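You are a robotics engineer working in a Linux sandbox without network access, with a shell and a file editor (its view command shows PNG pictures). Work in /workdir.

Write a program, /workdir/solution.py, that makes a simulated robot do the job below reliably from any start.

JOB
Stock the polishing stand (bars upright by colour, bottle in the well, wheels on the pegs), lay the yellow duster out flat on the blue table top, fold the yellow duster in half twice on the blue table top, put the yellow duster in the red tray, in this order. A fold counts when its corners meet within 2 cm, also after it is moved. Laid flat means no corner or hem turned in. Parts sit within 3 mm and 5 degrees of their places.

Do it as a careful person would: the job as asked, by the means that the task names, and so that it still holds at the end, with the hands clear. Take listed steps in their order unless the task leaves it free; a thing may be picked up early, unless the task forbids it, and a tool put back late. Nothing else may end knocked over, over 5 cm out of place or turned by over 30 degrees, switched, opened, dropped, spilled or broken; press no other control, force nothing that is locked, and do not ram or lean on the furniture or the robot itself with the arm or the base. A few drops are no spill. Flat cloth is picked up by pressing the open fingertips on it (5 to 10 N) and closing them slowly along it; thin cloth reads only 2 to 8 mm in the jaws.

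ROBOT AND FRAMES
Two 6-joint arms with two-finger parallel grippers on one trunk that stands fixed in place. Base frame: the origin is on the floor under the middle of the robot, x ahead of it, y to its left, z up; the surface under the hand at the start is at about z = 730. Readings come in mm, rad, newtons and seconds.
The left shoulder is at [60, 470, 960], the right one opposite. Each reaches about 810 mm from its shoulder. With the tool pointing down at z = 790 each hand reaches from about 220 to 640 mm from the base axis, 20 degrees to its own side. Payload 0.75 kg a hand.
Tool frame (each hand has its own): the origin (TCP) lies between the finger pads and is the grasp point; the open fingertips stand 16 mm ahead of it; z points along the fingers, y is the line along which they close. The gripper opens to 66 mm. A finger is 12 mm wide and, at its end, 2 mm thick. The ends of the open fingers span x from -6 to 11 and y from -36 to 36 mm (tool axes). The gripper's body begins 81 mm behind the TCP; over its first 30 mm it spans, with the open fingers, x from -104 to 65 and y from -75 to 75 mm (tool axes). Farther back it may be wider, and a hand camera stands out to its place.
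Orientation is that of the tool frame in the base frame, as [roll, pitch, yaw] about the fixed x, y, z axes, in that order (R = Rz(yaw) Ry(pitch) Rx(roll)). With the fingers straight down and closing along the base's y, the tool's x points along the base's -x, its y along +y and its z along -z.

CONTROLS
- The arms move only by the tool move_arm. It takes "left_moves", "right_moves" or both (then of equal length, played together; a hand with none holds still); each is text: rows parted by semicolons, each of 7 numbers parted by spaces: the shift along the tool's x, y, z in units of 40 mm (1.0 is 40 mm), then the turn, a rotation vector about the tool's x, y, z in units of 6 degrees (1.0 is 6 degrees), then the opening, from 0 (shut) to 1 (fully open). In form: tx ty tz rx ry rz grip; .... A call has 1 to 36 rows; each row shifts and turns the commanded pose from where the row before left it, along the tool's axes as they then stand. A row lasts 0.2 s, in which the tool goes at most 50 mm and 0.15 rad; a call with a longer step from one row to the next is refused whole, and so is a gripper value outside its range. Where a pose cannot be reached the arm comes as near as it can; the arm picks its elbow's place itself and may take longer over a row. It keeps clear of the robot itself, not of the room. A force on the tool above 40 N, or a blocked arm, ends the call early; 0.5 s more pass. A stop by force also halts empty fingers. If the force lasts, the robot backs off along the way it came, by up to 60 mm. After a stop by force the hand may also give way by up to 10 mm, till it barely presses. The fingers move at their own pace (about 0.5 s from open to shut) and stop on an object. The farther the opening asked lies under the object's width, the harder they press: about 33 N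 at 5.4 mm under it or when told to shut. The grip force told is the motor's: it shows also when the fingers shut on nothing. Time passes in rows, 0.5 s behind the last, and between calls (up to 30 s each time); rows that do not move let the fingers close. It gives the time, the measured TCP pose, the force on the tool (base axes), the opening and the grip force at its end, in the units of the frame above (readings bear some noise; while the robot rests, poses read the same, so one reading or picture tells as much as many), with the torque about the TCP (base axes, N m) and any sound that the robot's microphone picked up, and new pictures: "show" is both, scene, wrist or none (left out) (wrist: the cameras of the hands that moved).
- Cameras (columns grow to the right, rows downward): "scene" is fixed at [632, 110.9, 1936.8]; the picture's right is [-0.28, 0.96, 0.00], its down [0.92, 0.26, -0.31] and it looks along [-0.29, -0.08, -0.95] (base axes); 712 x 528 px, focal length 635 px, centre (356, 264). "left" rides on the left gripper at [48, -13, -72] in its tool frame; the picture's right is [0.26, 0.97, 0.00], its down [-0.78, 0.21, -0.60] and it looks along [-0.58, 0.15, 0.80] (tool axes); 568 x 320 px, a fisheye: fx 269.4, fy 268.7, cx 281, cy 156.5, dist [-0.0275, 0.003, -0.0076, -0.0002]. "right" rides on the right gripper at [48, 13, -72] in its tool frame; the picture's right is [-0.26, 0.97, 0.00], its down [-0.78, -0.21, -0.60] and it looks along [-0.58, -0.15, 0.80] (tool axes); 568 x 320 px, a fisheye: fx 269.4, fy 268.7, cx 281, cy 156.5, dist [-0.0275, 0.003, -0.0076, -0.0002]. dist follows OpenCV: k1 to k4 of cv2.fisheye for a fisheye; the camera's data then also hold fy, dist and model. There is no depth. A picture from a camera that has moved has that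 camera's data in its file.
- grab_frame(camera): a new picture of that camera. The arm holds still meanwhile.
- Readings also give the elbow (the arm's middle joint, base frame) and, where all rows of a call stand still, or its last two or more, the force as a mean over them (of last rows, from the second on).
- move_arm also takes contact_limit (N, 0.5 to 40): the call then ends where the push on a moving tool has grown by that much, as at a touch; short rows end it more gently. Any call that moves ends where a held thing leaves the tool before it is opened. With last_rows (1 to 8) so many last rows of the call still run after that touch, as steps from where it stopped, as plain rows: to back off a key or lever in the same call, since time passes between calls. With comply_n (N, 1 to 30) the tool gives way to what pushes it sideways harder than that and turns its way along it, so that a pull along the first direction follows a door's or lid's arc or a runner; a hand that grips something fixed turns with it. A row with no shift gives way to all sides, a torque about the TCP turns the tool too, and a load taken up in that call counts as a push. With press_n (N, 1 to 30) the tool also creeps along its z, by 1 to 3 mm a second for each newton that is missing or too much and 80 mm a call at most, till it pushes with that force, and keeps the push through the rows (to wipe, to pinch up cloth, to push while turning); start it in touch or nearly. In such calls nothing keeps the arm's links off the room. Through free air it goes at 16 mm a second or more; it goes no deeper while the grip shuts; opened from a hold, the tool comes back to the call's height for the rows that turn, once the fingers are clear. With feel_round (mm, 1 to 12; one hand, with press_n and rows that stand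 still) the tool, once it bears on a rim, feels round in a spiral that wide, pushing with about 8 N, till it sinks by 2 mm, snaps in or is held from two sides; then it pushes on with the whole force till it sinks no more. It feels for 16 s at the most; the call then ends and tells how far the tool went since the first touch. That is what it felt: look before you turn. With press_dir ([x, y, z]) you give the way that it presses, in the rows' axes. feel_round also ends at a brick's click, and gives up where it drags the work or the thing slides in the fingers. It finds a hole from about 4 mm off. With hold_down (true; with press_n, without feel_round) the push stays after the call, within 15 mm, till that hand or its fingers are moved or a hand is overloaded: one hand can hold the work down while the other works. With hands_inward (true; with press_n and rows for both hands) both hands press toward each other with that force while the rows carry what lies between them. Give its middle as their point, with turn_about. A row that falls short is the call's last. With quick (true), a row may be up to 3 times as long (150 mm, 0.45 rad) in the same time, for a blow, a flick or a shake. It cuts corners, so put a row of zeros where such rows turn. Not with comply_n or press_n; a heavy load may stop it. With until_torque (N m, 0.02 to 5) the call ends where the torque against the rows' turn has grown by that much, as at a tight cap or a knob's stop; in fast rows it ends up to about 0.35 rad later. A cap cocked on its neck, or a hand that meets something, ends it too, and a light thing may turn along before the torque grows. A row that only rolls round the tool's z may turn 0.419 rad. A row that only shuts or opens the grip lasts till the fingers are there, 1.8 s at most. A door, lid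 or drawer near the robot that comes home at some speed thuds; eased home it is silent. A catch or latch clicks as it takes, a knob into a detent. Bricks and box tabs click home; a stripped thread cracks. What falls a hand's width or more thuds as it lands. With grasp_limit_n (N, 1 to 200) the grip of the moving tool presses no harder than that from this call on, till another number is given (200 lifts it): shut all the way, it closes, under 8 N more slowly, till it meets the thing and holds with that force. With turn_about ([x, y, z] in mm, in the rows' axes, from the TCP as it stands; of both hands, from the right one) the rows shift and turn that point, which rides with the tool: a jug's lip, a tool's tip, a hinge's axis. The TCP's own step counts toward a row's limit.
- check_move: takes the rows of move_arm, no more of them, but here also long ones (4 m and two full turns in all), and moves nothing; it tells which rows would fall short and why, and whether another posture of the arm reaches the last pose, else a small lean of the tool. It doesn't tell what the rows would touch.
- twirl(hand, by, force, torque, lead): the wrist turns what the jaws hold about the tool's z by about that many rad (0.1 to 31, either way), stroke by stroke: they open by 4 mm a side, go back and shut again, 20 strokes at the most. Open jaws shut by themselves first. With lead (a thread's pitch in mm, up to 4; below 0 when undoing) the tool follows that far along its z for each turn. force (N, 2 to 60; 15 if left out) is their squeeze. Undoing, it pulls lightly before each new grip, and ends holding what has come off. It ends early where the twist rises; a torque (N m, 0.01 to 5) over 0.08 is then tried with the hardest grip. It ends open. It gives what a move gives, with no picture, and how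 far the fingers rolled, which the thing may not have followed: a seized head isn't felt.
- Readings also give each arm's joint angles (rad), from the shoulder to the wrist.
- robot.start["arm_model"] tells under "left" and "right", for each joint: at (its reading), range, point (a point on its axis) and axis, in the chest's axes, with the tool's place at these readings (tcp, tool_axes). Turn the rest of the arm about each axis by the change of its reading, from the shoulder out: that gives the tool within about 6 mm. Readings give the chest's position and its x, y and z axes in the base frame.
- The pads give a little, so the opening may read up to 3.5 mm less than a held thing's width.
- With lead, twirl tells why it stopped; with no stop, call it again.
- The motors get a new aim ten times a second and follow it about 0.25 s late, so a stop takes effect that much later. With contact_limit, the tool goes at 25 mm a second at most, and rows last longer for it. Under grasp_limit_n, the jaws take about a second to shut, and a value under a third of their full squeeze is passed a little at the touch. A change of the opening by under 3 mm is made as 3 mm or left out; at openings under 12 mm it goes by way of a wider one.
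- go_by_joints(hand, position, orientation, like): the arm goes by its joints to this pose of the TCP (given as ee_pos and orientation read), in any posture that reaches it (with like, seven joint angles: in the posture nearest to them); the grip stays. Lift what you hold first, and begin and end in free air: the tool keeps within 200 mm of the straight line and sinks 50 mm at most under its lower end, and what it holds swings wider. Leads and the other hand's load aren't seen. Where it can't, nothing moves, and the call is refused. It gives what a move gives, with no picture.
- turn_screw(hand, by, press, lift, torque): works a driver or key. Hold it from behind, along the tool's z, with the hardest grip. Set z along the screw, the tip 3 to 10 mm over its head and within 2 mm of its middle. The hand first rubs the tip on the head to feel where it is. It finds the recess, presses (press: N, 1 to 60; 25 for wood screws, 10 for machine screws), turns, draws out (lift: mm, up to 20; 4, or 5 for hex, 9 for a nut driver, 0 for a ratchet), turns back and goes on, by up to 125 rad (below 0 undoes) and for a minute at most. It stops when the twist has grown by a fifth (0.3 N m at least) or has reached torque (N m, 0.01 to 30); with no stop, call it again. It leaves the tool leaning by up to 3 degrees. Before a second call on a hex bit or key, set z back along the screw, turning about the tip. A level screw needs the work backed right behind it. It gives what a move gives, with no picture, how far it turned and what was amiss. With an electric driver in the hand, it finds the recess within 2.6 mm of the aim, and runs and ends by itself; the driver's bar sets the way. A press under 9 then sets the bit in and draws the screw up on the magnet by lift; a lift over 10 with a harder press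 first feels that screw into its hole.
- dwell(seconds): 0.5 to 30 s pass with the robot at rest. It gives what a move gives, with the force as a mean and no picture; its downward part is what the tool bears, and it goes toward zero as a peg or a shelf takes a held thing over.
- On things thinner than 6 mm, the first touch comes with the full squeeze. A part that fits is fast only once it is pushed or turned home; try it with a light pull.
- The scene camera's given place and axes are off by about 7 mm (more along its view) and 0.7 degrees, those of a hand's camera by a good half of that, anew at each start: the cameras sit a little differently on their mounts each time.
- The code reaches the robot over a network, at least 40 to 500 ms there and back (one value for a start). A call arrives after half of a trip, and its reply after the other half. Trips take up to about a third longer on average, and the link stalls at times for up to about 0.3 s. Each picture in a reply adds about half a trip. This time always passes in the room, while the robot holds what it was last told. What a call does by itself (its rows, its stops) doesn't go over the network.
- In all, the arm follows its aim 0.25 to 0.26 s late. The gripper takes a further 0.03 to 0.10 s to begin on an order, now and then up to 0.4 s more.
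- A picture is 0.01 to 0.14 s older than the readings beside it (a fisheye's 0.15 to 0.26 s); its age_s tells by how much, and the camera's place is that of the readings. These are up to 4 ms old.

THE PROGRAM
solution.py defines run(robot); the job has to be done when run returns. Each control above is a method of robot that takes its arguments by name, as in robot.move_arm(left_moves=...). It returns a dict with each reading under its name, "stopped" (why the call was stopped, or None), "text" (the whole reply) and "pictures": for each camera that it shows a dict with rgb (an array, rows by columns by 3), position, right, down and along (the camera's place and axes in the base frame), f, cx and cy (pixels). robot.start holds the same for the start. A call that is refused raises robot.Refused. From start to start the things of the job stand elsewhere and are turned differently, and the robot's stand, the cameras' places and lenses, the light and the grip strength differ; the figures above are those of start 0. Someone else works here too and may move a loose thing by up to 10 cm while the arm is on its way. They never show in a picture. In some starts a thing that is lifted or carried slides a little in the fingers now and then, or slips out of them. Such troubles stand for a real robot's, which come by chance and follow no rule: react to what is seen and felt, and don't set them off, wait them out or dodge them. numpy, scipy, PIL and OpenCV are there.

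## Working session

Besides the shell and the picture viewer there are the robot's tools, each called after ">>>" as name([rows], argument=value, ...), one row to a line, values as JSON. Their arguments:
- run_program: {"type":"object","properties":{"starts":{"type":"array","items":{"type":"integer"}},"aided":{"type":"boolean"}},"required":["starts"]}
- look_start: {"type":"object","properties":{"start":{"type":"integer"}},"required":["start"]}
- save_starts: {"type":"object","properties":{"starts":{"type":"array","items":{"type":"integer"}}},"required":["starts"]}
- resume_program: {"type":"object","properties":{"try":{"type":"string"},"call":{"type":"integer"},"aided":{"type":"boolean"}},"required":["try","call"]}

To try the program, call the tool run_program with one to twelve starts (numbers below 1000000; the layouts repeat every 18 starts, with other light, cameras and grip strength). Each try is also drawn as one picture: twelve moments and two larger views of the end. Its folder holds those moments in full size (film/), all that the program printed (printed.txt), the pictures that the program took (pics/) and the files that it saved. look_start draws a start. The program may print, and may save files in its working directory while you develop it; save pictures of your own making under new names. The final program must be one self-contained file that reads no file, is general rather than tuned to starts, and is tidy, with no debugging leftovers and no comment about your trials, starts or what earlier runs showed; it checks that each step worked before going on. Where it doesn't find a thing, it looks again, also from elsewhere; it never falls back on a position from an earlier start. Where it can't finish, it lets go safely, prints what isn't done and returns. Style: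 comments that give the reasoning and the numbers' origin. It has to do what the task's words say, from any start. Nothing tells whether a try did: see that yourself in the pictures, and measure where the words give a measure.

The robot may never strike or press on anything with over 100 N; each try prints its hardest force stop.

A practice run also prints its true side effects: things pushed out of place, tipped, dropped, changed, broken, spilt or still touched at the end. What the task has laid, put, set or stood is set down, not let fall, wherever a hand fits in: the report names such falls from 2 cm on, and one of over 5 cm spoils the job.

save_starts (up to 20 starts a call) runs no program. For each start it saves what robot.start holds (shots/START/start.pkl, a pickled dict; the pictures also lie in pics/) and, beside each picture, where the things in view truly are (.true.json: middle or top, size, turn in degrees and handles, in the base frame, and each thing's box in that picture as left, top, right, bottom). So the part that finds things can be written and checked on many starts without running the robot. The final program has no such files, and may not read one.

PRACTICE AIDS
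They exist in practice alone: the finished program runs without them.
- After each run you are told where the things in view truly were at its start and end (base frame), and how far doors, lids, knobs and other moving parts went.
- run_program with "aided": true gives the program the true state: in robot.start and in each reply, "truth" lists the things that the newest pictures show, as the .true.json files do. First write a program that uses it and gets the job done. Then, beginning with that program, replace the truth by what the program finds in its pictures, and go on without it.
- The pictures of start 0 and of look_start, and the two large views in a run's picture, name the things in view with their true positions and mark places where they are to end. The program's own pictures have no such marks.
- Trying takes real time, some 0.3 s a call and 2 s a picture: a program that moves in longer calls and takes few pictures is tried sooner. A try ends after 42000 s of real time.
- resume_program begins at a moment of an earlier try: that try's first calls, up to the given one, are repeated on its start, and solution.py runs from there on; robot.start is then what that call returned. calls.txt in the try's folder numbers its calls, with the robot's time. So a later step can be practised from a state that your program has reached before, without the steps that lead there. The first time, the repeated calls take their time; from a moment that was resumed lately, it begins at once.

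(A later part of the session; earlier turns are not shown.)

```bash
cd /workdir; sed -n 169,204p runs/142_start82/out.txt | cut -c1-230; sed -n 326,340p runs/142_start82/calls.txt | cut -c1-200; cat src/30_world.py | sed -n '/def park/,/^    def /p'
```

```text
[320 655s 1224w] DOING TTTTTTTT
[324 667s 1242w] pressed left [385.3  52.7 733.3] [ 2.3 -2.4  3.3] [-2.6  3.  12. ] heading -154.43 lean 0.00
[325 669s 1252w] STOP stopped in row 4 (left hand): the held thing left the tool; the comman
[325 669s 1252w] pinched left [ 2.  -2.9  3.8] [-0.1  0.3  3.5] 11.80
[326 676s 1276w] TEXT left hand out of reach, approached as far as the arm can: row 23 (row 23: the arm is stretched; short by 8.0 mm and 0.052 rad)
[327 681s 1280w] STOP stopped in row 20 (left hand): the arm was blocked; the commanded pose
[327 681s 1280w] LOST TTTTTTTT! ['<lambda>', 'trail', 'lay_trail', 'carry', 'bear']
[328 683s 1282w] TEXT left hand out of reach, approached as far as the arm can: row 1 (row 1: joint 2, 3 at its end (1 is at the shoulder); short by 3.0 mm and 0.14 rad)
[329 684s 1283w] TEXT left hand out of reach, approached as far as the arm can: row 1 (row 1: joint 2, 3 at its end (1 is at the shoulder); short by 126.0 mm and 0.279 rad)
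[331 686s 1284w] TEXT left hand out of reach, approached as far as the arm can: row 1 (row 1: joint 2, 3 at its end (1 is at the shoulder); short by 17.0 mm and 0.052 rad)
[332 687s 1285w] TEXT left hand out of reach, approached as far as the arm can: row 1 (row 1: joint 2, 3 at its end (1 is at the shoulder); short by 26.0 mm and 0.035 rad)
[333 687s 1286w] SPREAD? CLOTH [[553, 86, 1], [414, 89, 1], [471, 97, 4], [554, 76, 1]] top 61.00 open 0.29
[333 687s 1286w] RECT [211.4 134.9] [27.5 46.6 17.1 64.3] 153.54 [(1.7, 0.6), (2.2, 0.2), (4.1, 0.1), (4.1, 0.2)] [(105, False), (175, False)]
[333 687s 1286w] CHECKPOINT 
[333 687s 1286w] DOING TTTTTTTT!T
[334 689s 1287w] TEXT left hand out of reach, approached as far as the arm can: row 1 (row 1: joint 2, 3 at its end (1 is at the shoulder); short by 9.0 mm and 0.035 rad)
[335 690s 1288w] TEXT left hand out of reach, approached as far as the arm can: row 2 (row 2: joint 2, 3 at its end (1 is at the shoulder); short by 6.0 mm and 0.07 rad)
[336 691s 1289w] TEXT left hand out of reach, approached as far as the arm can: row 1 (row 1: joint 2, 3 at its end (1 is at the shoulder); short by 7.0 mm and 0.087 rad)
[337 692s 1289w] TEXT left hand out of reach, approached as far as the arm can: row 1 (row 1: joint 2, 3 at its end (1 is at the shoulder); short by 11.0 mm and 0.035 rad)
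[337 692s 1289w] pressed left [587.3 193.6 888.3] [ 73.  167.2 161.1] [1.9 0.6 0.7] heading 167.50 lean 24.00
[338 693s 1290w] TEXT left hand out of reach, approached as far as the arm can: row 1 (row 1: joint 2, 3 at its end (1 is at the shoulder); short by 17.0 mm and 0.052 rad)
[338 693s 1290w] pinched left [ 71.8 167.3 159. ] [ 8.5 -4.6  4.5] 35.70
[338 693s 1290w] LOST TTTTTTTT!T! ['<lambda>', 'trail', 'pinch', 'check_hold']
[339 694s 1291w] TEXT left hand out of reach, approached as far as the arm can: row 1 (row 1: joint 2, 3 at its end (1 is at the shoulder); short by 13.0 mm and 0.0 rad)
[340 694s 1292w] SPREAD? CLOTH [[553, 86, 1], [414, 89, 1], [471, 97, 4], [554, 76, 1]] top 61.00 open 0.29
[340 694s 1292w] RECT [211.2 135.2] [28.8 45.2 19.3 65.1] 153.40 [(1.7, 0.5), (2.2, 0.2), (4.0, 0.1), (4.1, 0.2)] [(103, False), (174, False)]
[340 694s 1292w] CHECKPOINT 
[340 694s 1292w] DOING TTTTTTTT!T!T
[341 696s 1294w] TEXT left hand out of reach, approached as far as the arm can: row 1 (row 1: joint 2, 3 at its end (1 is at the shoulder); short by 11.0 mm and 0.035 rad)
[342 697s 1295w] TEXT left hand out of reach, approached as far as the arm can: row 3 (row 3: joint 2, 3 at its end (1 is at the shoulder); short by 6.0 mm and 0.07 rad)
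[343 698s 1295w] TEXT left hand out of reach, approached as far as the arm can: row 1 (row 1: joint 2, 3 at its end (1 is at the shoulder); short by 9.0 mm and 0.105 rad)
[344 699s 1296w] TEXT left hand out of reach, approached as far as the arm can: row 1 (row 1: joint 2, 3 at its end (1 is at the shoulder); short by 2.0 mm and 0.0 rad)
[344 699s 1296w] pressed left [581.3 183.2 882.1] [ 70.6 150.6 153.9] [-3.4  2.4 -5. ] heading 167.47 lean 18.00
[345 700s 1297w] TEXT left hand out of reach, approached as far as the arm can: row 1 (row 1: joint 2, 3 at its end (1 is at the shoulder); short by 17.0 mm and 0.052 rad)
[345 700s 1297w] pinched left [ 68.8 151.2 159.3] [ 2.6 -1.5 -0.3] 42.60
[345 700s 1297w] LOST TTTTTTTT!T!T! ['<lambda>', 'trail', 'pinch', 'check_hold']
326 675.6 s move_arm
327 681.3 s move_arm
328 683.0 s move_arm
329 683.9 s move_arm
330 685.2 s move_arm
331 686.0 s move_arm
332 686.9 s move_arm
333 687.1 s grab_frame
334 688.8 s move_arm
335 689.9 s move_arm
336 690.8 s move_arm
337 691.6 s move_arm
338 693.0 s move_arm
339 693.9 s move_arm
340 694.1 s grab_frame
    def park(self, *arms):
        """Beside the shoulders the hands hide nothing of the table from above."""
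        paths = {}
        for arm in arms or self.arms:
            outward = np.sign(arm.shoulder[1])
            goal = Pose(arm.shoulder + (215, outward * 170, 10), hand_turn(outward * 20 * DEG))
            if norm(arm.pose.p - goal.p) > 40:
                paths[arm] = arm.swing(goal)
        if paths:
            self.play(paths)

    def blue_middle(self, view):
```

```bash
cd /workdir; grep -h -E "STOP|TEXT" runs/142_*/out.txt runs/124_*/out.txt | sed -E 's/^\[[^]]*\] //; s/[-0-9.]+/N/g' | cut -c1-130 | sort | uniq -c | sort -rn | head -20; grep -h "LOST" runs/142_*/out.txt runs/124_*/out.txt | sed -E 's/^\[[^]]*\] LOST \S+ //' | sort | uniq -c | sort -rn; python3 dev/raw.py 3 0.8 142_start82:320,333,340,347,396,417
```

```text
     82 TEXT left hand out of reach, approached as far as the arm can: row N (row N: joint N, N at its end (N is at the shoulder); short b
     75 TEXT the right tool went since the first touch: [N, N, N]
     62 STOP stopped in row N (right hand): it sank and bears again, or is held fro
     25 TEXT left hand out of reach, approached as far as the arm can: row N (row N: joint N at its end (N is at the shoulder); short by N
     15 STOP stopped in row N (left hand): the held thing left the tool; the comman
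     11 TEXT left hand out of reach, approached as far as the arm can: row N (row N: the arm is stretched; short by N mm and N rad)
      8 TEXT the left tool went since the first touch: [N, N, N]
      7 TEXT left hand out of reach, approached as far as the arm can: row N (row N: joint N, N, N at its end (N is at the shoulder); shor
      7 STOP stopped in row N (left hand): it sank and bears again, or is held from
      4 STOP stopped in row N (right hand): the held thing left the tool; the comma
      3 STOP stopped in row N (left hand): the force on the tool passed its limit a
      2 TEXT right hand out of reach, approached as far as the arm can: row N (row N: the arm is stretched; short by N mm and N rad)
      1 TEXT right hand out of reach, approached as far as the arm can: row N (row N: the arm can't take that pose from this posture; shor
      1 TEXT right hand out of reach, approached as far as the arm can: row N (row N: joint N at its end (N is at the shoulder); short by 
      1 STOP stopped in row N (left hand): the arm was blocked; the commanded pose
     34 ['<lambda>', 'lay_back', 'take_hem', 'pinch_both', 'pinch', 'check_hold']
     24 ['<lambda>', 'trail', 'pinch', 'check_hold']
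      5 ['<lambda>', 'trail', 'lay_trail', 'carry', 'bear']
      5 ['<lambda>', 'lay_forward', 'take_hem', 'pinch_both', 'pinch', 'check_hold']
      5 ['<lambda>', 'lay_back', 'fling', 'carry_both', 'bear']
      4 ['<lambda>', 'lay_back', 'fling', 'carry_both', 'bear', 'check_hold']
      3 ['fold_across']
      2 ['fold_first']
      1 ['fold_first', 'pinch_both', 'check_hold']
      1 ['fold_first', 'lay_double', 'carry_both', 'bear', 'check_hold']
      1 ['<lambda>', 'lay_forward', 'fling', 'carry_both', 'bear', 'check_hold']
```

View /workdir/v/a.png

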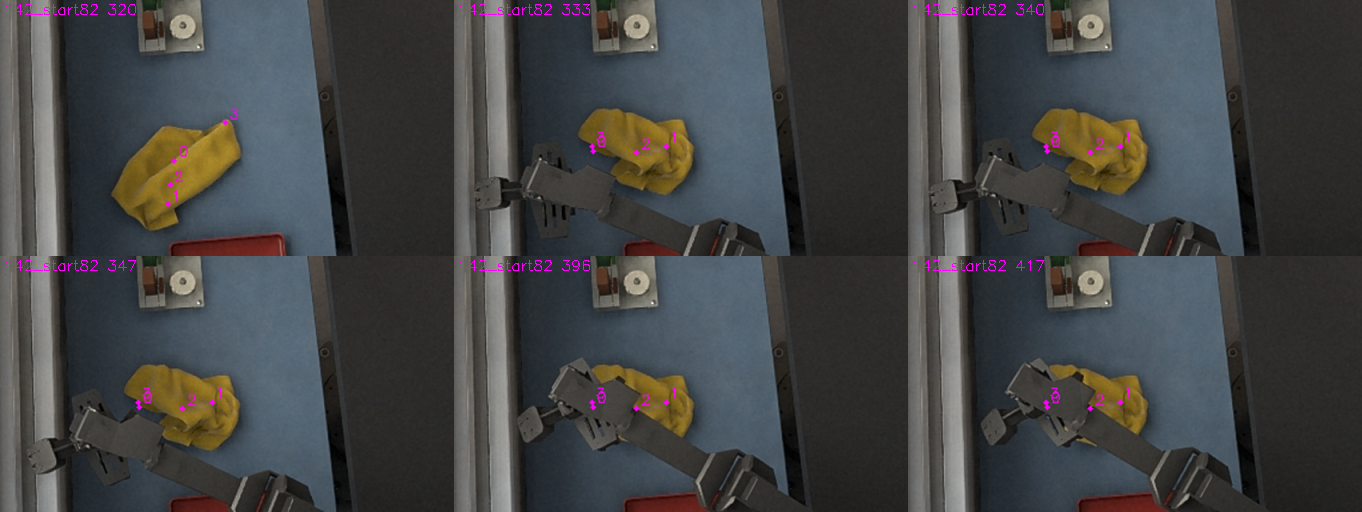

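```bash
cd /workdir; python3 - <<'E'
import pickle,numpy as np
d=pickle.load(open('shots/0/start.pkl','rb'))
for k in ('left','right'): print(k,d['arm_model'][k]['range'],d['arm_model'][k]['at'],np.round(d['arm_model'][k]['axis'],2).tolist(),d[k+'_joint angles'])
import sys; sys.path.insert(0,'dev')
from lib import *
for k in ('left','right'):
    a=Arm(k,d); print(a.read_q,a.crook,a.low,a.high)
E
grep -E "stretched|can't take|force on the tool|blocked" runs/142_*/out.txt runs/124_*/out.txt | cut -c1-220; grep -c "at its end" runs/142_*/out.txt runs/124_*/out.txt | grep -v ":0"
```

```text
left [[-3.05433, 3.05433], [-1.81514, 1.22173], [0.0, 0.0], [0.03491, 3.10669], [-3.05433, 3.05433], [-1.8326, 2.19911], [-3.05433, 3.05433]] [0.74316, 0.2721, 0.0, 1.48353, 0.0, 1.40098, 0.73932] [[0.0, 0.0, -1.0], [0.68, 0.74, 0.0], [0.0, 0.0, 0.0], [0.68, 0.74, 0.0], [-0.72, 0.67, 0.18], [0.68, 0.74, 0.0], [0.01, -0.01, 1.0]] [0.744, 0.272, 0.0, 1.484, 0.0, 1.401, 0.74]
right [[-3.05433, 3.05433], [-1.81514, 1.22173], [0.0, 0.0], [0.03491, 3.10669], [-3.05433, 3.05433], [-1.8326, 2.19911], [-3.05433, 3.05433]] [1.05453, 0.2618, 0.0, 1.16291, 0.00157, 1.73241, 1.04859] [[0.0, 0.0, 1.0], [-0.87, 0.49, 0.0], [0.0, 0.0, 0.0], [-0.87, 0.49, 0.0], [0.49, 0.86, 0.15], [-0.87, 0.49, 0.0], [-0.01, -0.01, -1.0]] [1.054, 0.262, 0.0, 1.162, 0.002, 1.733, 1.049]
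[-7.43266556e-01  2.70937227e-01  1.48509875e+00  1.10054168e-03
  1.40008346e+00 -7.39815782e-01] 0.19595595475813488 [-2.97433    -1.73514     0.46595595 -2.          0.2        -2.97433   ] [2.99433 1.16173 2.75    2.      2.13911 2.99433]
[1.05415435e+00 2.60944521e-01 1.16376228e+00 1.53837555e-03
 1.73228909e+00 1.04874070e+00] 0.19574041453136448 [-2.97433    -1.73514     0.46574041 -2.          0.2        -2.97433   ] [2.99433 1.16173 2.75    2.      2.13911 2.99433]
runs/142_start75/out.txt:[282 569s 869w] TEXT left hand out of reach, approached as far as the arm can: row 20 (row 20: the arm is stretched; short by 21.0 mm and 0.07 rad)
runs/142_start77/out.txt:[237 468s 815w] TEXT left hand out of reach, approached as far as the arm can: row 16 (row 16: the arm is stretched; short by 23.0 mm and 0.087 rad)
runs/142_start78/out.txt:[274 621s 1169w] TEXT left hand out of reach, approached as far as the arm can: row 16 (row 16: the arm is stretched; short by 8.0 mm and 0.087 rad)
runs/142_start80/out.txt:[263 649s 707w] TEXT right hand out of reach, approached as far as the arm can: row 1 (row 1: the arm can't take that pose from this posture; short by 0.0 mm and 0.052 rad)
runs/142_start82/out.txt:[326 676s 1276w] TEXT left hand out of reach, approached as far as the arm can: row 23 (row 23: the arm is stretched; short by 8.0 mm and 0.052 rad)
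runs/142_start82/out.txt:[327 681s 1280w] STOP stopped in row 20 (left hand): the arm was blocked; the commanded pose
runs/142_start84/out.txt:[264 580s 1243w] TEXT left hand out of reach, approached as far as the arm can: row 22 (row 22: the arm is stretched; short by 3.0 mm and 0.017 rad)
runs/142_start97/out.txt:[534 1466s 3081w] TEXT left hand out of reach, approached as far as the arm can: row 22 (row 22: the arm is stretched; short by 6.0 mm and 0.035 rad)
runs/124_start58/out.txt:[779 2186s 3476w] TEXT right hand out of reach, approached as far as the arm can: row 4 (row 4: the arm is stretched; short by 9.0 mm and 0.017 rad)
runs/124_start60/out.txt:[204 420s 471w] TEXT left hand out of reach, approached as far as the arm can: row 17 (row 17: the arm is stretched; short by 5.0 mm and 0.035 rad)
runs/124_start64/out.txt:[452 1222s 2008w] TEXT left hand out of reach, approached as far as the arm can: row 28 (row 28: the arm is stretched; short by 7.0 mm and 0.035 rad)
runs/124_start67/out.txt:[571 1403s 2262w] TEXT right hand out of reach, approached as far as the arm can: row 4 (row 4: the arm is stretched; short by 37.0 mm and 0.087 rad)
runs/124_start67/out.txt:[731 1949s 3312w] TEXT left hand out of reach, approached as far as the arm can: row 28 (row 28: the arm is stretched; short by 3.0 mm and 0.017 rad)
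runs/124_start68/out.txt:[251 528s 853w] TEXT left hand out of reach, approached as far as the arm can: row 22 (row 22: the arm is stretched; short by 8.0 mm and 0.035 rad)
runs/124_start71/out.txt:[168 354s 368w] STOP stopped in row 7 (left hand): the force on the tool passed its limit a
runs/124_start71/out.txt:[169 355s 369w] STOP stopped in row 3 (left hand): the force on the tool passed its limit a
runs/124_start71/out.txt:[171 357s 373w] STOP stopped in row 2 (left hand): the force on the tool passed its limit a
runs/124_start79/out.txt:[202 370s 438w] TEXT left hand out of reach, approached as far as the arm can: row 21 (row 21: the arm is stretched; short by 21.0 mm and 0.035 rad)
runs/142_start78/out.txt:1
runs/142_start80/out.txt:1
runs/142_start82/out.txt:105
runs/142_start89/out.txt:1
runs/124_start58/out.txt:1
runs/124_start60/out.txt:1
runs/124_start66/out.txt:1
runs/124_start68/out.txt:2
runs/124_start71/out.txt:1
runs/124_start79/out.txt:1
```

```bash
cd /workdir && wc -l src/*.py && cat src/80_fold.py
```

```text
   103 src/00_head.py
   218 src/10_arm.py
   219 src/20_vision.py
   306 src/30_world.py
   218 src/40_parts.py
    78 src/45_room.py
   365 src/50_stock.py
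   214 src/55_cloth.py
   265 src/60_hands.py
   327 src/70_duster.py
   171 src/80_fold.py
    35 src/90_job.py
  2519 total
# ---------------------------------------------------------------- folding, and the tray
#
# A pinch on the table gets only the top layer. So the doubled duster is laid with its left end on the tray's rim,
# where a finger can get under it, and the second fold leaves a bulge that serves the same purpose.

HALF = SIDE / 2
SPINE_SPAN = 46.0                       # a pinch this wide bends the duster sharply where the first fold is to be
IN_JAWS = 13.0                          # so much of that fold's bend stands in the jaws
# How far before their end, and how high, the fingertips go as they lay the doubled duster. The hems touch down on a
# shallow ramp, so that the table sweeps curled corners open. Then comes the arc that keeps a dragging chain just taut.
DOUBLE_LAY = [(155, HALF + 14), (155, HALF - 7), (94, 110), (61, 81), (28, 48), (3, 23), (0, 20)]
OVERHANG = 24.0                         # enough for a grip; more would sag into the tray
RAMP_LOSS = 2.0                         # what the ramp up to the rim takes of the length, less the hems' roundness
SCOOP = 19.0                            # a finger that goes deeper under the packet pushes its layers along
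GAPE = 40.0


def gliding(arm, stations, speed):
    """A path from where a hand stands through stations. Each has a point for the fingertips and, in degrees,
    the heading, the lean, and how far the fingers trail behind as the hand goes to its left."""
    heading, pitch, back = Rotation.from_matrix(arm.pose.R @ DOWN).as_euler("ZXY", degrees=True)
    rows = paced([(*tips(arm), heading, -back, -pitch), *((*point, *angles) for point, *angles in stations)], speed)
    return [tips_at(row[:3], *row[3:] * (DEG, DEG, -DEG)) for row in rows[1:]]


def levelled(pose, point):
    """A hand that leans as at this pose, but with its jaws level and its fingertips at a point."""
    heading, _, back = Rotation.from_matrix(pose.R @ DOWN).as_euler("ZXY")
    return tips_at(point, heading, -back)


def gaping(shut, width, way=UP):
    """The pose at which only the finger on the side `way` has moved to open the jaws to a width."""
    return shut.moved(width / 2 * shut.R[:, 1] * np.sign(shut.R[:, 1] @ way))


K = dict(side=69, over=-2, dR=-2, low=20, spy=False)  # dbg


class Folder(Spreader):

    def rim_before(self, point):
        """The nearest point of the outer edge of the tray's rim along the lane."""
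        return self.tray((self.tray.inv()(at(point, 0))[0], -TRAY_HALF, 0))[:2]

    def fold_first(self, cloth):
        """Lift the duster by its middle line, so that the halves hang down evenly and no corner is bent in the jaws.
        Then draw it onto the table toward the robot, with the hems trailing."""
        _, ahead, _ = cloth.frame()
        corners = cloth.quad()
        right, left = (corners[np.argsort(side * corners @ left_of(ahead))[:2]].mean(0) for side in (1, -1))
        across = unit(left - right)
        centre, width = cloth.chord((left + right) / 2, across, 24)
        pair = self.best_pair(*(self.pinch_options(arm, centre + (side * (width / 2 - 13) + 2) * across, across, (0,), SPINE_SPAN)
                                for arm, side in zip(self.arms, (1, -1))))
        if not pair:
            self.slide(cloth, -angle_of(ahead), self.bed - (5, 8))
            raise Lost
        # The slack that the duster lay with is drawn out, so that the fold runs straight between the hands.
        apart = self.pinch_both(*pair[1:], SPINE_SPAN, together=True) + np.clip(0.7 * (SIDE - width), 0, 6)
        goals = {arm: arm.pose.raised(TABLE_Z + 32 - tips(arm)[2]) for arm in self.arms}
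        for _ in range(2):              # the aims have crept under the table top, so the first call falls short
            self.bear({arm: line(arm.pose, goal, 10) for arm, goal in goals.items()})
        x = max(PLATFORM_X + 135, self.tray.p[0] - TRAY_HALF + 5)
        end, here = np.array([x, self.rim_before((x + 60, 0))[1] + OVERHANG + RAMP_LOSS - HALF]), (tips(self.left) + tips(self.right)) / 2
        points = [at(here, 70), at(here, HALF + 26), *(at(end + step * X, height + TRAY_RIM / 2) for step, height in DOUBLE_LAY)]
        self.carry_both(points[:4], apart, 15, slope=TRAY_RIM / apart)
        if K["spy"]: peek(self, "hung")  # dbg
        self.carry_both(points[4:], apart, 22, slope=TRAY_RIM / apart)
        # The rear fingers stay while the jaws open, and then stroke down what stood in them.
        widths = (13.0, 32.0, 50.0)
        self.play({arm: [arm.pose.moved((-width / 2, 0, 0)) for width in widths] for arm in self.arms}, dict.fromkeys(self.arms, widths))
        self.play({arm: through([arm.pose, *(levelled(arm.pose, at(tips(arm)[:2] - 28 * X, floor + height)) for height in (12, 70))], 10)
                   for arm, floor in zip(self.arms, (TRAY_RIM, 0))})

    def strip_ends(self, cloth):
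        """The point at which the strip's middle line crosses the rim, and its right end. Both are taken from the
        open edge, on which the corners lie."""
        middle, ahead, _ = cloth.frame()
        left = left_of(ahead)
        on_rim = middle + (self.rim_before(middle) - middle) @ left * left
        crossing = cloth_in(cloth.view, TRAY_RIM + 4).edge(on_rim, ahead, 8) - K["side"] * ahead
        return crossing, cloth.edge(cloth.edge(middle - (HALF - 26) * left, ahead, 15) - K["side"] * ahead, -left, 40)

    def overhang(self, cloth):
        return SIDE - RAMP_LOSS - norm(np.subtract(*self.strip_ends(cloth)))

    def fold_second(self, cloth):
        """Take both layers flat between the fingers where they overhang the rim, and lay that end on the other."""
        arm, (crossing, right) = self.left, self.strip_ends(cloth)
        ahead = cloth.frame()[1]
        left, heading = left_of(ahead), angle_of(ahead)

        def hand(inside, height, width):
            return gaping(tips_at(at(crossing + inside * left, height), heading, 0, -45 * DEG), max(width, 6))

        note("overhang", self.overhang(cloth), "skew", (crossing - right) @ ahead)
        self.fly(arm, hand(45, 80, GAPE), opening=GAPE)
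        self.go(arm, hand(45, 12, GAPE), hand(14, 9, GAPE), speed=12)
        widths = closing(GAPE, 7)
        self.play({arm: [hand(11, np.interp(width, (13, GAPE), (TRAY_RIM + 3, 9)), width) for width in widths]}, {arm: widths})
        self.check_hold(arm)
        # The end may sag, so the length of the duster tells better than the picture how deep the grip is.
        held = tips(arm)[:2]
        depth, skew = SIDE - RAMP_LOSS - (held - right) @ left, (crossing - right) @ ahead
        hinge = right + (held - crossing) @ ahead * ahead + HALF * left
        radius, goal = HALF - depth + K["dR"], at(hinge - (HALF - depth + K["over"]) * left, K["low"])
        # The fingers turn with the end as far as the arm's reach allows, lest they crease it.
        last = max(pitch for pitch in range(-30, 41, 2) if pitch == -30 or arm.room(tips_at(goal - (0, 25, 0), heading, 0, pitch * DEG)) > 0.02)
        note("grip", arm.width, "depth", depth, "last", last)
        stations = [(at(hinge + radius * np.cos(angle * DEG) * left + skew * max(0.0, 1 - angle / 70) * ahead,
                        radius * np.sin(angle * DEG) + LAYER * (1 + angle / 90)), heading / DEG, 0, np.interp(angle, (40, 90, 130), (45, 0, -last)))
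                    for angle in (25, 45, 70, 90, 115, 140, 160)]
        self.bear({arm: gliding(arm, stations + [(goal, heading / DEG, 0, -last)], 14)})
        note("laid", arm.width, tips(arm) - goal)
        if K["spy"]: peek(self, "down")  # dbg
        # The finger under the end is drawn out, and the other one strokes the end down.
        opened, out = [gaping(arm.pose, width, np.r_[left, 0]) for width in (13, 20)], np.r_[-left, 0]
        self.play({arm: opened}, {arm: (13, 20)})
        self.go(arm, arm.pose.moved(24 * out + (goal[2] - K["low"] + 15 - tips(arm)[2] + 10 * np.sin(last * DEG)) * UP), arm.pose.moved(28 * out + 50 * UP), speed=10)

    def into_tray(self, cloth):
        """Take the packet by its second fold, which bulges so that a slanting finger slides under it, and draw it
        over the rim into the tray. Hung up, its layers would shift on each other."""
        arm, (middle, ahead, size) = self.left, cloth.frame()
        out, widths = np.r_[left_of(ahead), 0], closing(GAPE, 7)
        # Any lower, the fingertip would stick on the table.
        shut = tips_at(at(middle, 4.5) + (size[1] / 2 - SCOOP) * out, angle_of(ahead), -8 * DEG, -38 * DEG)
        before = gaping(shut, GAPE).moved((SCOOP + 10) * out)
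        note("scoop", arm.room(before), arm.room(shut), self.obstacles().clearance(before(hand_points(40))), self.obstacles().clearance(shut(hand_points(6))))
        self.fly(arm, before.raised(60), opening=GAPE)
        self.go(arm, before.raised(4), speed=15)
        self.settle({arm: before})
        self.go(arm, gaping(shut, GAPE), speed=6)
        self.play({arm: [gaping(shut, max(width, 6)) for width in widths]}, {arm: widths})
        note("held", arm.width)
        self.check_hold(arm)
        way, heading = self.tray.R[:2, 1], self.tray.yaw / DEG
        end = self.tray.p[:2] + (HALF / 2 - SCOOP + 10) * way
        stations = [(at(tips(arm)[:2] + 12 * way, 40), angle_of(ahead) / DEG, -8, 38)]
        stations += [(at(end - step * way, height), heading, -8, trail)
                     for step, height, trail in ((170, 70, 30), (70, 70, 28), (15, 36, 28), (0, 15, 25))]
        self.bear({arm: gliding(arm, stations, 14)})
        self.let_go(arm)

    def in_tray(self, cloth):
        return np.abs(self.tray.inv()(np.c_[cloth.outline, np.zeros(len(cloth.outline))])[:, :2]).max() < TRAY_HALF

    def fold_and_stow(self, cloth):
        """Take the flat duster through both folds and into the tray. False if it has to be spread anew."""
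        # Each step with the height at which the outline then lies, and the test that it has to pass.
        steps = [(self.fold_first, 2 * LAYER, lambda cloth: cloth.folded(SIDE) and abs(self.overhang(cloth) - OVERHANG - 4) < 16),
                 (self.fold_second, 3 * LAYER, lambda cloth: cloth.folded(HALF)),
                 (self.into_tray, 3 * LAYER + TRAY_FLOOR, lambda cloth: cloth.folded(HALF) and self.in_tray(cloth))]
        as_before = lambda cloth: cloth.flat(BLUNT + 4)
        for step, height, worked in steps:
            for _ in range(4):
                try:
                    step(cloth)
                except Lost:
                    note("LOST", step.__name__, [l.split(", in ")[1] for l in traceback.format_exc().split("\n") if ", in " in l][1:])
                    pass
                self.release()
                cloth = self.duster(height)
                report(self, step.__name__, cloth, worked(cloth))  # dbg
                if worked(cloth) or not as_before(cloth):
                    break
            if not worked(cloth):
                return False
            as_before = worked
        return True
```

```bash
cd /workdir && cat src/00_head.py src/10_arm.py
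```

```text
"""Stock the polishing stand, spread the duster, fold it twice and put it in the tray.

Lengths are mm, angles rad, poses in the base frame unless a name says otherwise.
"""
import copy
import itertools

import cv2
import numpy as np
from scipy.ndimage import gaussian_filter1d, map_coordinates
from scipy.optimize import least_squares
from scipy.spatial.transform import Rotation

TABLE_Z = 730.0
TABLE_HALF = np.array([240.0, 500.0])
PLATFORM_X, PLATFORM_Z = 182.0, 836.0   # front edge and top of the slab that carries the arms
TIP = 16.0                              # the fingertips stand this far ahead of the TCP
FULL_OPEN = 66.0
UP = np.array([0.0, 0.0, 1.0])
DOWN = np.diag([-1.0, 1.0, -1.0])       # fingers down, closing along y, hand camera on the robot's side
DEG = np.pi / 180


class Failed(Exception):
    """A step could not be done."""


def rot_z(angle):
    c, s = np.cos(angle), np.sin(angle)
    return np.array([[c, -s, 0.0], [s, c, 0.0], [0.0, 0.0, 1.0]])


def rot_y(angle):
    c, s = np.cos(angle), np.sin(angle)
    return np.array([[c, 0.0, s], [0.0, 1.0, 0.0], [-s, 0.0, c]])


def rot(vector):
    return cv2.Rodrigues(np.asarray(vector, float))[0]


def rotvec(matrix):
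    return Rotation.from_matrix(matrix).as_rotvec()


def wrap(angle, period=2 * np.pi):
    return (angle + period / 2) % period - period / 2


def unit(vector):
    return vector / (np.linalg.norm(vector, axis=-1, keepdims=True) + 1e-12)


def norm(vector):
    return np.linalg.norm(vector, axis=-1)


def at(xy, height):
    """The point that lies `height` over the table at xy."""
    return np.array([xy[0], xy[1], TABLE_Z + height])


def hand_turn(yaw, lean=0.0):
    """Tool axes with the jaws level: `lean` swings the fingers from straight down toward heading `yaw`."""
    return rot_z(yaw) @ rot_y(-lean) @ DOWN


class Pose:
    """A rigid placement; `a * b` chains two, `a(points)` carries points into the outer frame."""

    def __init__(self, p=(0.0, 0.0, 0.0), R=np.eye(3)):
        self.p, self.R = np.array(p, float), np.array(R, float)

    def __mul__(self, other):
        return Pose(self(other.p), self.R @ other.R)

    def __call__(self, points):
        return np.asarray(points, float) @ self.R.T + self.p

    def inv(self):
        return Pose(-self.R.T @ self.p, self.R.T)

    def moved(self, shift, turn=(0.0, 0.0, 0.0)):
        """Shifted, and turned about its own origin, along the outer axes."""
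        return Pose(self.p + shift, rot(turn) @ self.R)

    def raised(self, height):
        return Pose(self.p + height * UP, self.R)

    def backed(self, distance):
        """Drawn back along its own z."""
        return Pose(self.p - distance * self.R[:, 2], self.R)

    def toward(self, other, part):
        return self.moved(part * (other.p - self.p), part * rotvec(other.R @ self.R.T))

    @property
    def yaw(self):
        return np.arctan2(self.R[1, 0], self.R[0, 0])


def on_table(x, y, yaw=0.0):
    return Pose((x, y, TABLE_Z), rot_z(yaw))
# ---------------------------------------------------------------- arms

ROW_MM, ROW_RAD = 48.0, 0.145           # just under what a row may do


class Arm:
    """One arm. Its joint angles are taken in the right arm's sense and always with the elbow up."""

    def __init__(self, name, start):
        self.name = name
        model = start["arm_model"][name]
        points, chest = np.array(model["point"]), np.array([0.0, 0.0, start["chest position"][2]])
        upper = points[3] - points[1]
        self.shoulder = points[1] + chest
        self.upper, self.fore = norm(upper), norm(points[5] - points[3])
        self.hand = norm(np.array(model["tcp"]) - points[5])
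        self.crook = np.arctan2(norm(upper[:2]), upper[2]) - model["at"][1]
        ranges = np.delete(np.array(model["range"]), 2, axis=0)
        # Stay off the joints' ends, off the stretched elbow and off the straight wrist.
        self.low = np.maximum(ranges[:, 0] + 0.08, [-9, -9, self.crook + 0.27, -2.0, 0.2, -9])
        self.high = np.minimum(ranges[:, 1] - 0.06, [9, 9, 2.75, 2.0, 9, 9])
        self.offset = np.zeros(6)       # true joint angles less their readings, found by calibration
        self.side = np.zeros(6)         # the way each joint last moved, -1 to 1
        self.slack = np.zeros(3)        # how far the aim lies inside what the hand presses on
        self.aim_R = DOWN.copy()        # rows are given in the commanded axes; they start straight down
        self.opening = FULL_OPEN
        self.read(start)

    def read(self, reply):
        turn = Rotation.from_euler("xyz", reply[self.name + "_orientation"]).as_matrix()
        self.read_pose = Pose(reply[self.name + "_ee_pos"], turn)
        self.read_q = self.solve(self.read_pose)
        self.width = reply[self.name + "_width"]
        self.force = np.array(reply[self.name + "_contact_force"])

    @property
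    def q(self):
        return self.read_q + self.offset

    @property
    def pose(self):
        return self.forward(self.q)

    def joints_at(self, q):
        """Elbow and wrist."""
        heading = rot_z(q[0])
        elbow = self.shoulder + heading @ rot_y(q[1] + self.crook)[:, 2] * self.upper
        return elbow, elbow + heading @ rot_y(q[1] + q[2])[:, 2] * self.fore

    def forward(self, q):
        R = rot_z(q[0]) @ rot_y(q[1] + q[2]) @ rot_z(q[3]) @ rot_y(q[4]) @ rot_z(q[5])
        return Pose(self.joints_at(q)[1] + self.hand * R[:, 2], R)

    def solve(self, pose):
        """Joint angles for a tool pose; beyond its reach the arm comes out stretched."""
        w = pose.p - self.hand * pose.R[:, 2] - self.shoulder
        cos_bend = (w @ w - self.upper ** 2 - self.fore ** 2) / (2 * self.upper * self.fore)
        bend = np.arccos(np.clip(cos_bend, -1, 1))
        slope = np.arctan2(np.hypot(w[0], w[1]), w[2])
        slope -= np.arctan2(self.fore * np.sin(bend), self.upper + self.fore * np.cos(bend))
        heading = np.arctan2(w[1], w[0])
        M = (rot_z(heading) @ rot_y(slope + bend)).T @ pose.R
        return np.array([heading, slope - self.crook, bend + self.crook, np.arctan2(M[1, 2], M[0, 2]),
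                         np.arccos(np.clip(M[2, 2], -1, 1)), np.arctan2(M[2, 1], -M[2, 0])])

    def room(self, pose):
        """How far the joint nearest to its limit stays off it; below zero the pose is out of reach."""
        q = self.solve(pose)
        return min((q - self.low).min(), (self.high - q).min())

    def play(self, q):
        """How far friction leaves each joint behind its aim: half the gap between the step responses
        in the two directions. It grows with the load, so at the shoulder with the wrist's reach."""
        reach = norm((self.joints_at(q)[1] - self.shoulder)[:2])
        return np.array([2.2, 2.5 + 0.028 * reach, 4.0, 2.0, 2.0, 1.0]) * 1e-3

    def aims(self, path):
        """Poses to command so that the true hand runs through `path`, friction allowed for."""
        last, side = self.q, self.side.copy()
        poses, sides = [self.forward(self.read_q + self.play(last) * side).moved(self.slack)], [side]
        for pose in path:
            q = np.clip(self.solve(pose), self.low - 0.05, self.high + 0.05)
            side = np.clip(side + (q - last) / 1e-3, -1, 1)     # a step of 2 mrad counts as a reversal
            poses.append(self.forward(q - self.offset + self.play(q) * side))
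            sides.append(side)
            last = q
        return poses, sides

    def swing(self, goal, here=None, speed=34.0):
        """A path through free air: the TCP on a straight line, the wrist unwinding as its joints must."""
        here = here or self.pose
        q0, q1 = self.solve(here), self.solve(goal)

        def along(part):
            by_joints = self.forward(q0 + part * (q1 - q0))
            return Pose(here.p + part * (goal.p - here.p), by_joints.R)

        steps = [along(part) for part in np.linspace(0, 1, 9)]
        if min(self.room(pose) for pose in steps[1:-1]) < min(0.0, self.room(here)):
            def along(part):
                return self.forward(q0 + part * (q1 - q0))
            steps = [along(part) for part in np.linspace(0, 1, 9)]
        return [along(part) for part in eased(rows_needed(steps, speed))]


def rows_needed(poses, speed):
    pairs = list(zip(poses, poses[1:]))
    return max(sum(norm(b.p - a.p) for a, b in pairs) / speed,
               sum(norm(rotvec(b.R @ a.R.T)) for a, b in pairs) / 0.11)


def eased(rows):
    """Fractions of a way that takes `rows` rows at full speed, with a soft start and stop."""
    count = int(np.ceil(rows + (1.5 if rows > 1 else 0.5)))
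    index = np.arange(count) + 0.5
    pace = np.minimum(1.0, np.minimum(index, count - index) / 1.5)
    return np.cumsum(pace) / pace.sum()


def line(start, goal, speed=30.0):
    """A straight path, `speed` mm a row at the most."""
    return [start.toward(goal, part) for part in eased(rows_needed([start, goal], speed))]


def through(poses, speed=30.0):
    return [pose for a, b in zip(poses, poses[1:]) for pose in line(a, b, speed)]


class Mover:
    """Plays paths of true tool poses on the robot."""

    def __init__(self, robot):
        self.robot = robot
        self.left, self.right = Arm("left", robot.start), Arm("right", robot.start)
        self.arms = (self.left, self.right)

    def other(self, arm):
        return self.left if arm is self.right else self.right

    def play(self, paths, openings=None, pressing=False, **options):
        """Run {arm: poses}. `openings` gives an arm one width, or one for each pose.

        With `pressing` the path ends against something. Returns why the robot stopped, or None.
        """
        count = max(len(path) for path in paths.values())
        tracks = {}
        for arm, path in paths.items():
            widths = list(np.atleast_1d((openings or {}).get(arm, arm.opening)))
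            widths += widths[-1:] * (count - len(widths))
            tracks[arm] = (*arm.aims(list(path) + [path[-1]] * (count - len(path))), widths)
        rows = {arm: [] for arm in paths}
        for i in range(count):
            pieces = max(max(norm(aims[i + 1].p - aims[i].p) / ROW_MM,
                             norm(rotvec(aims[i + 1].R @ aims[i].R.T)) / ROW_RAD)
                         for aims, _, _ in tracks.values())
            pieces = int(pieces / (3 if options.get("quick") else 1)) + 1
            for arm, (aims, sides, widths) in tracks.items():
                step = ((aims[i + 1].p - aims[i].p) / pieces, rotvec(aims[i + 1].R @ aims[i].R.T) / pieces)
                rows[arm] += [(*step, widths[i], sides[i + 1])] * pieces
        stopped = None
        for first in range(0, len(next(iter(rows.values()))), 36):
            stopped = self.send({arm: rows[arm][first:first + 36] for arm in paths}, options)
            if stopped:
                break
        for arm, path in paths.items():
            short = path[-1].p[2] - arm.pose.p[2]
            arm.slack = min(0.0, short) * UP if pressing and not stopped else np.zeros(3)
        return stopped

    def send(self, rows, options):
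        texts, turns = {}, {}
        for arm, steps in rows.items():
            R, lines, turns[arm] = arm.aim_R, [], []
            for shift, turn, width, _ in steps:
                numbers = [*(R.T @ shift / 40), *(R.T @ turn / (6 * DEG)), np.clip(width / FULL_OPEN, 0, 1)]
                lines.append(" ".join("%.5f" % number for number in numbers))
                R = rot(turn) @ R
                turns[arm].append(R)
            texts[arm.name + "_moves"] = ";".join(lines)
        reply = self.robot.move_arm(**texts, **options)
        for arm in self.arms:
            arm.read(reply)
        for arm, steps in rows.items():
            done = -1
            if reply["stopped"]:
                words = reply["stopped"].replace(":", " ").replace(",", " ").split()
                numbers = [int(b) for a, b in zip(words, words[1:]) if a == "row" and b.isdigit()]
                done = min(numbers[0], len(steps)) - 1 if numbers else -1
            arm.aim_R, arm.opening, arm.side = turns[arm][done], steps[done][2], steps[done][3]
            if norm(rotvec(arm.aim_R @ arm.read_pose.R.T)) > 5 * DEG:
                arm.aim_R = arm.read_pose.R     # the robot has taken its aim back to where it stands
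        return reply["stopped"]

    def go(self, arm, *goals, speed=30.0, opening=None, **options):
        """Straight lines through the goals."""
        openings = None if opening is None else {arm: opening}
        return self.play({arm: through([arm.pose, *goals], speed)}, openings, **options)

    def hold_still(self, openings, rows=1, **options):
        """Rows without motion, in which the fingers go to {arm: width, or one width for each row}."""
        steps = {arm: [(np.zeros(3), np.zeros(3), width, arm.side) for width in np.resize(widths, rows)]
                 for arm, widths in openings.items()}
        return self.send(steps, options)

    def press(self, arm, force, way):
        """Creep straight down, by about `way` mm, till the hand pushes with `force`."""
        rows = min(36, int(max(0.0, way) / 3.2) + 4)        # through the air it creeps 16 mm a second
        self.play({arm: [arm.pose.raised(-1.5)] * rows}, pressing=True,
                  press_n=force, press_dir=list(arm.aim_R.T @ -UP))

    def settle(self, goals, within=1.2, tries=3):
        """Correct what friction has left between the hands and their goals."""
        for _ in range(tries):
            off = {arm: [goal] for arm, goal in goals.items()
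                   if norm((arm.pose.p - goal.p) * [1, 1, 0.5]) > within}
            if not off:
                return
            self.play(off)
```

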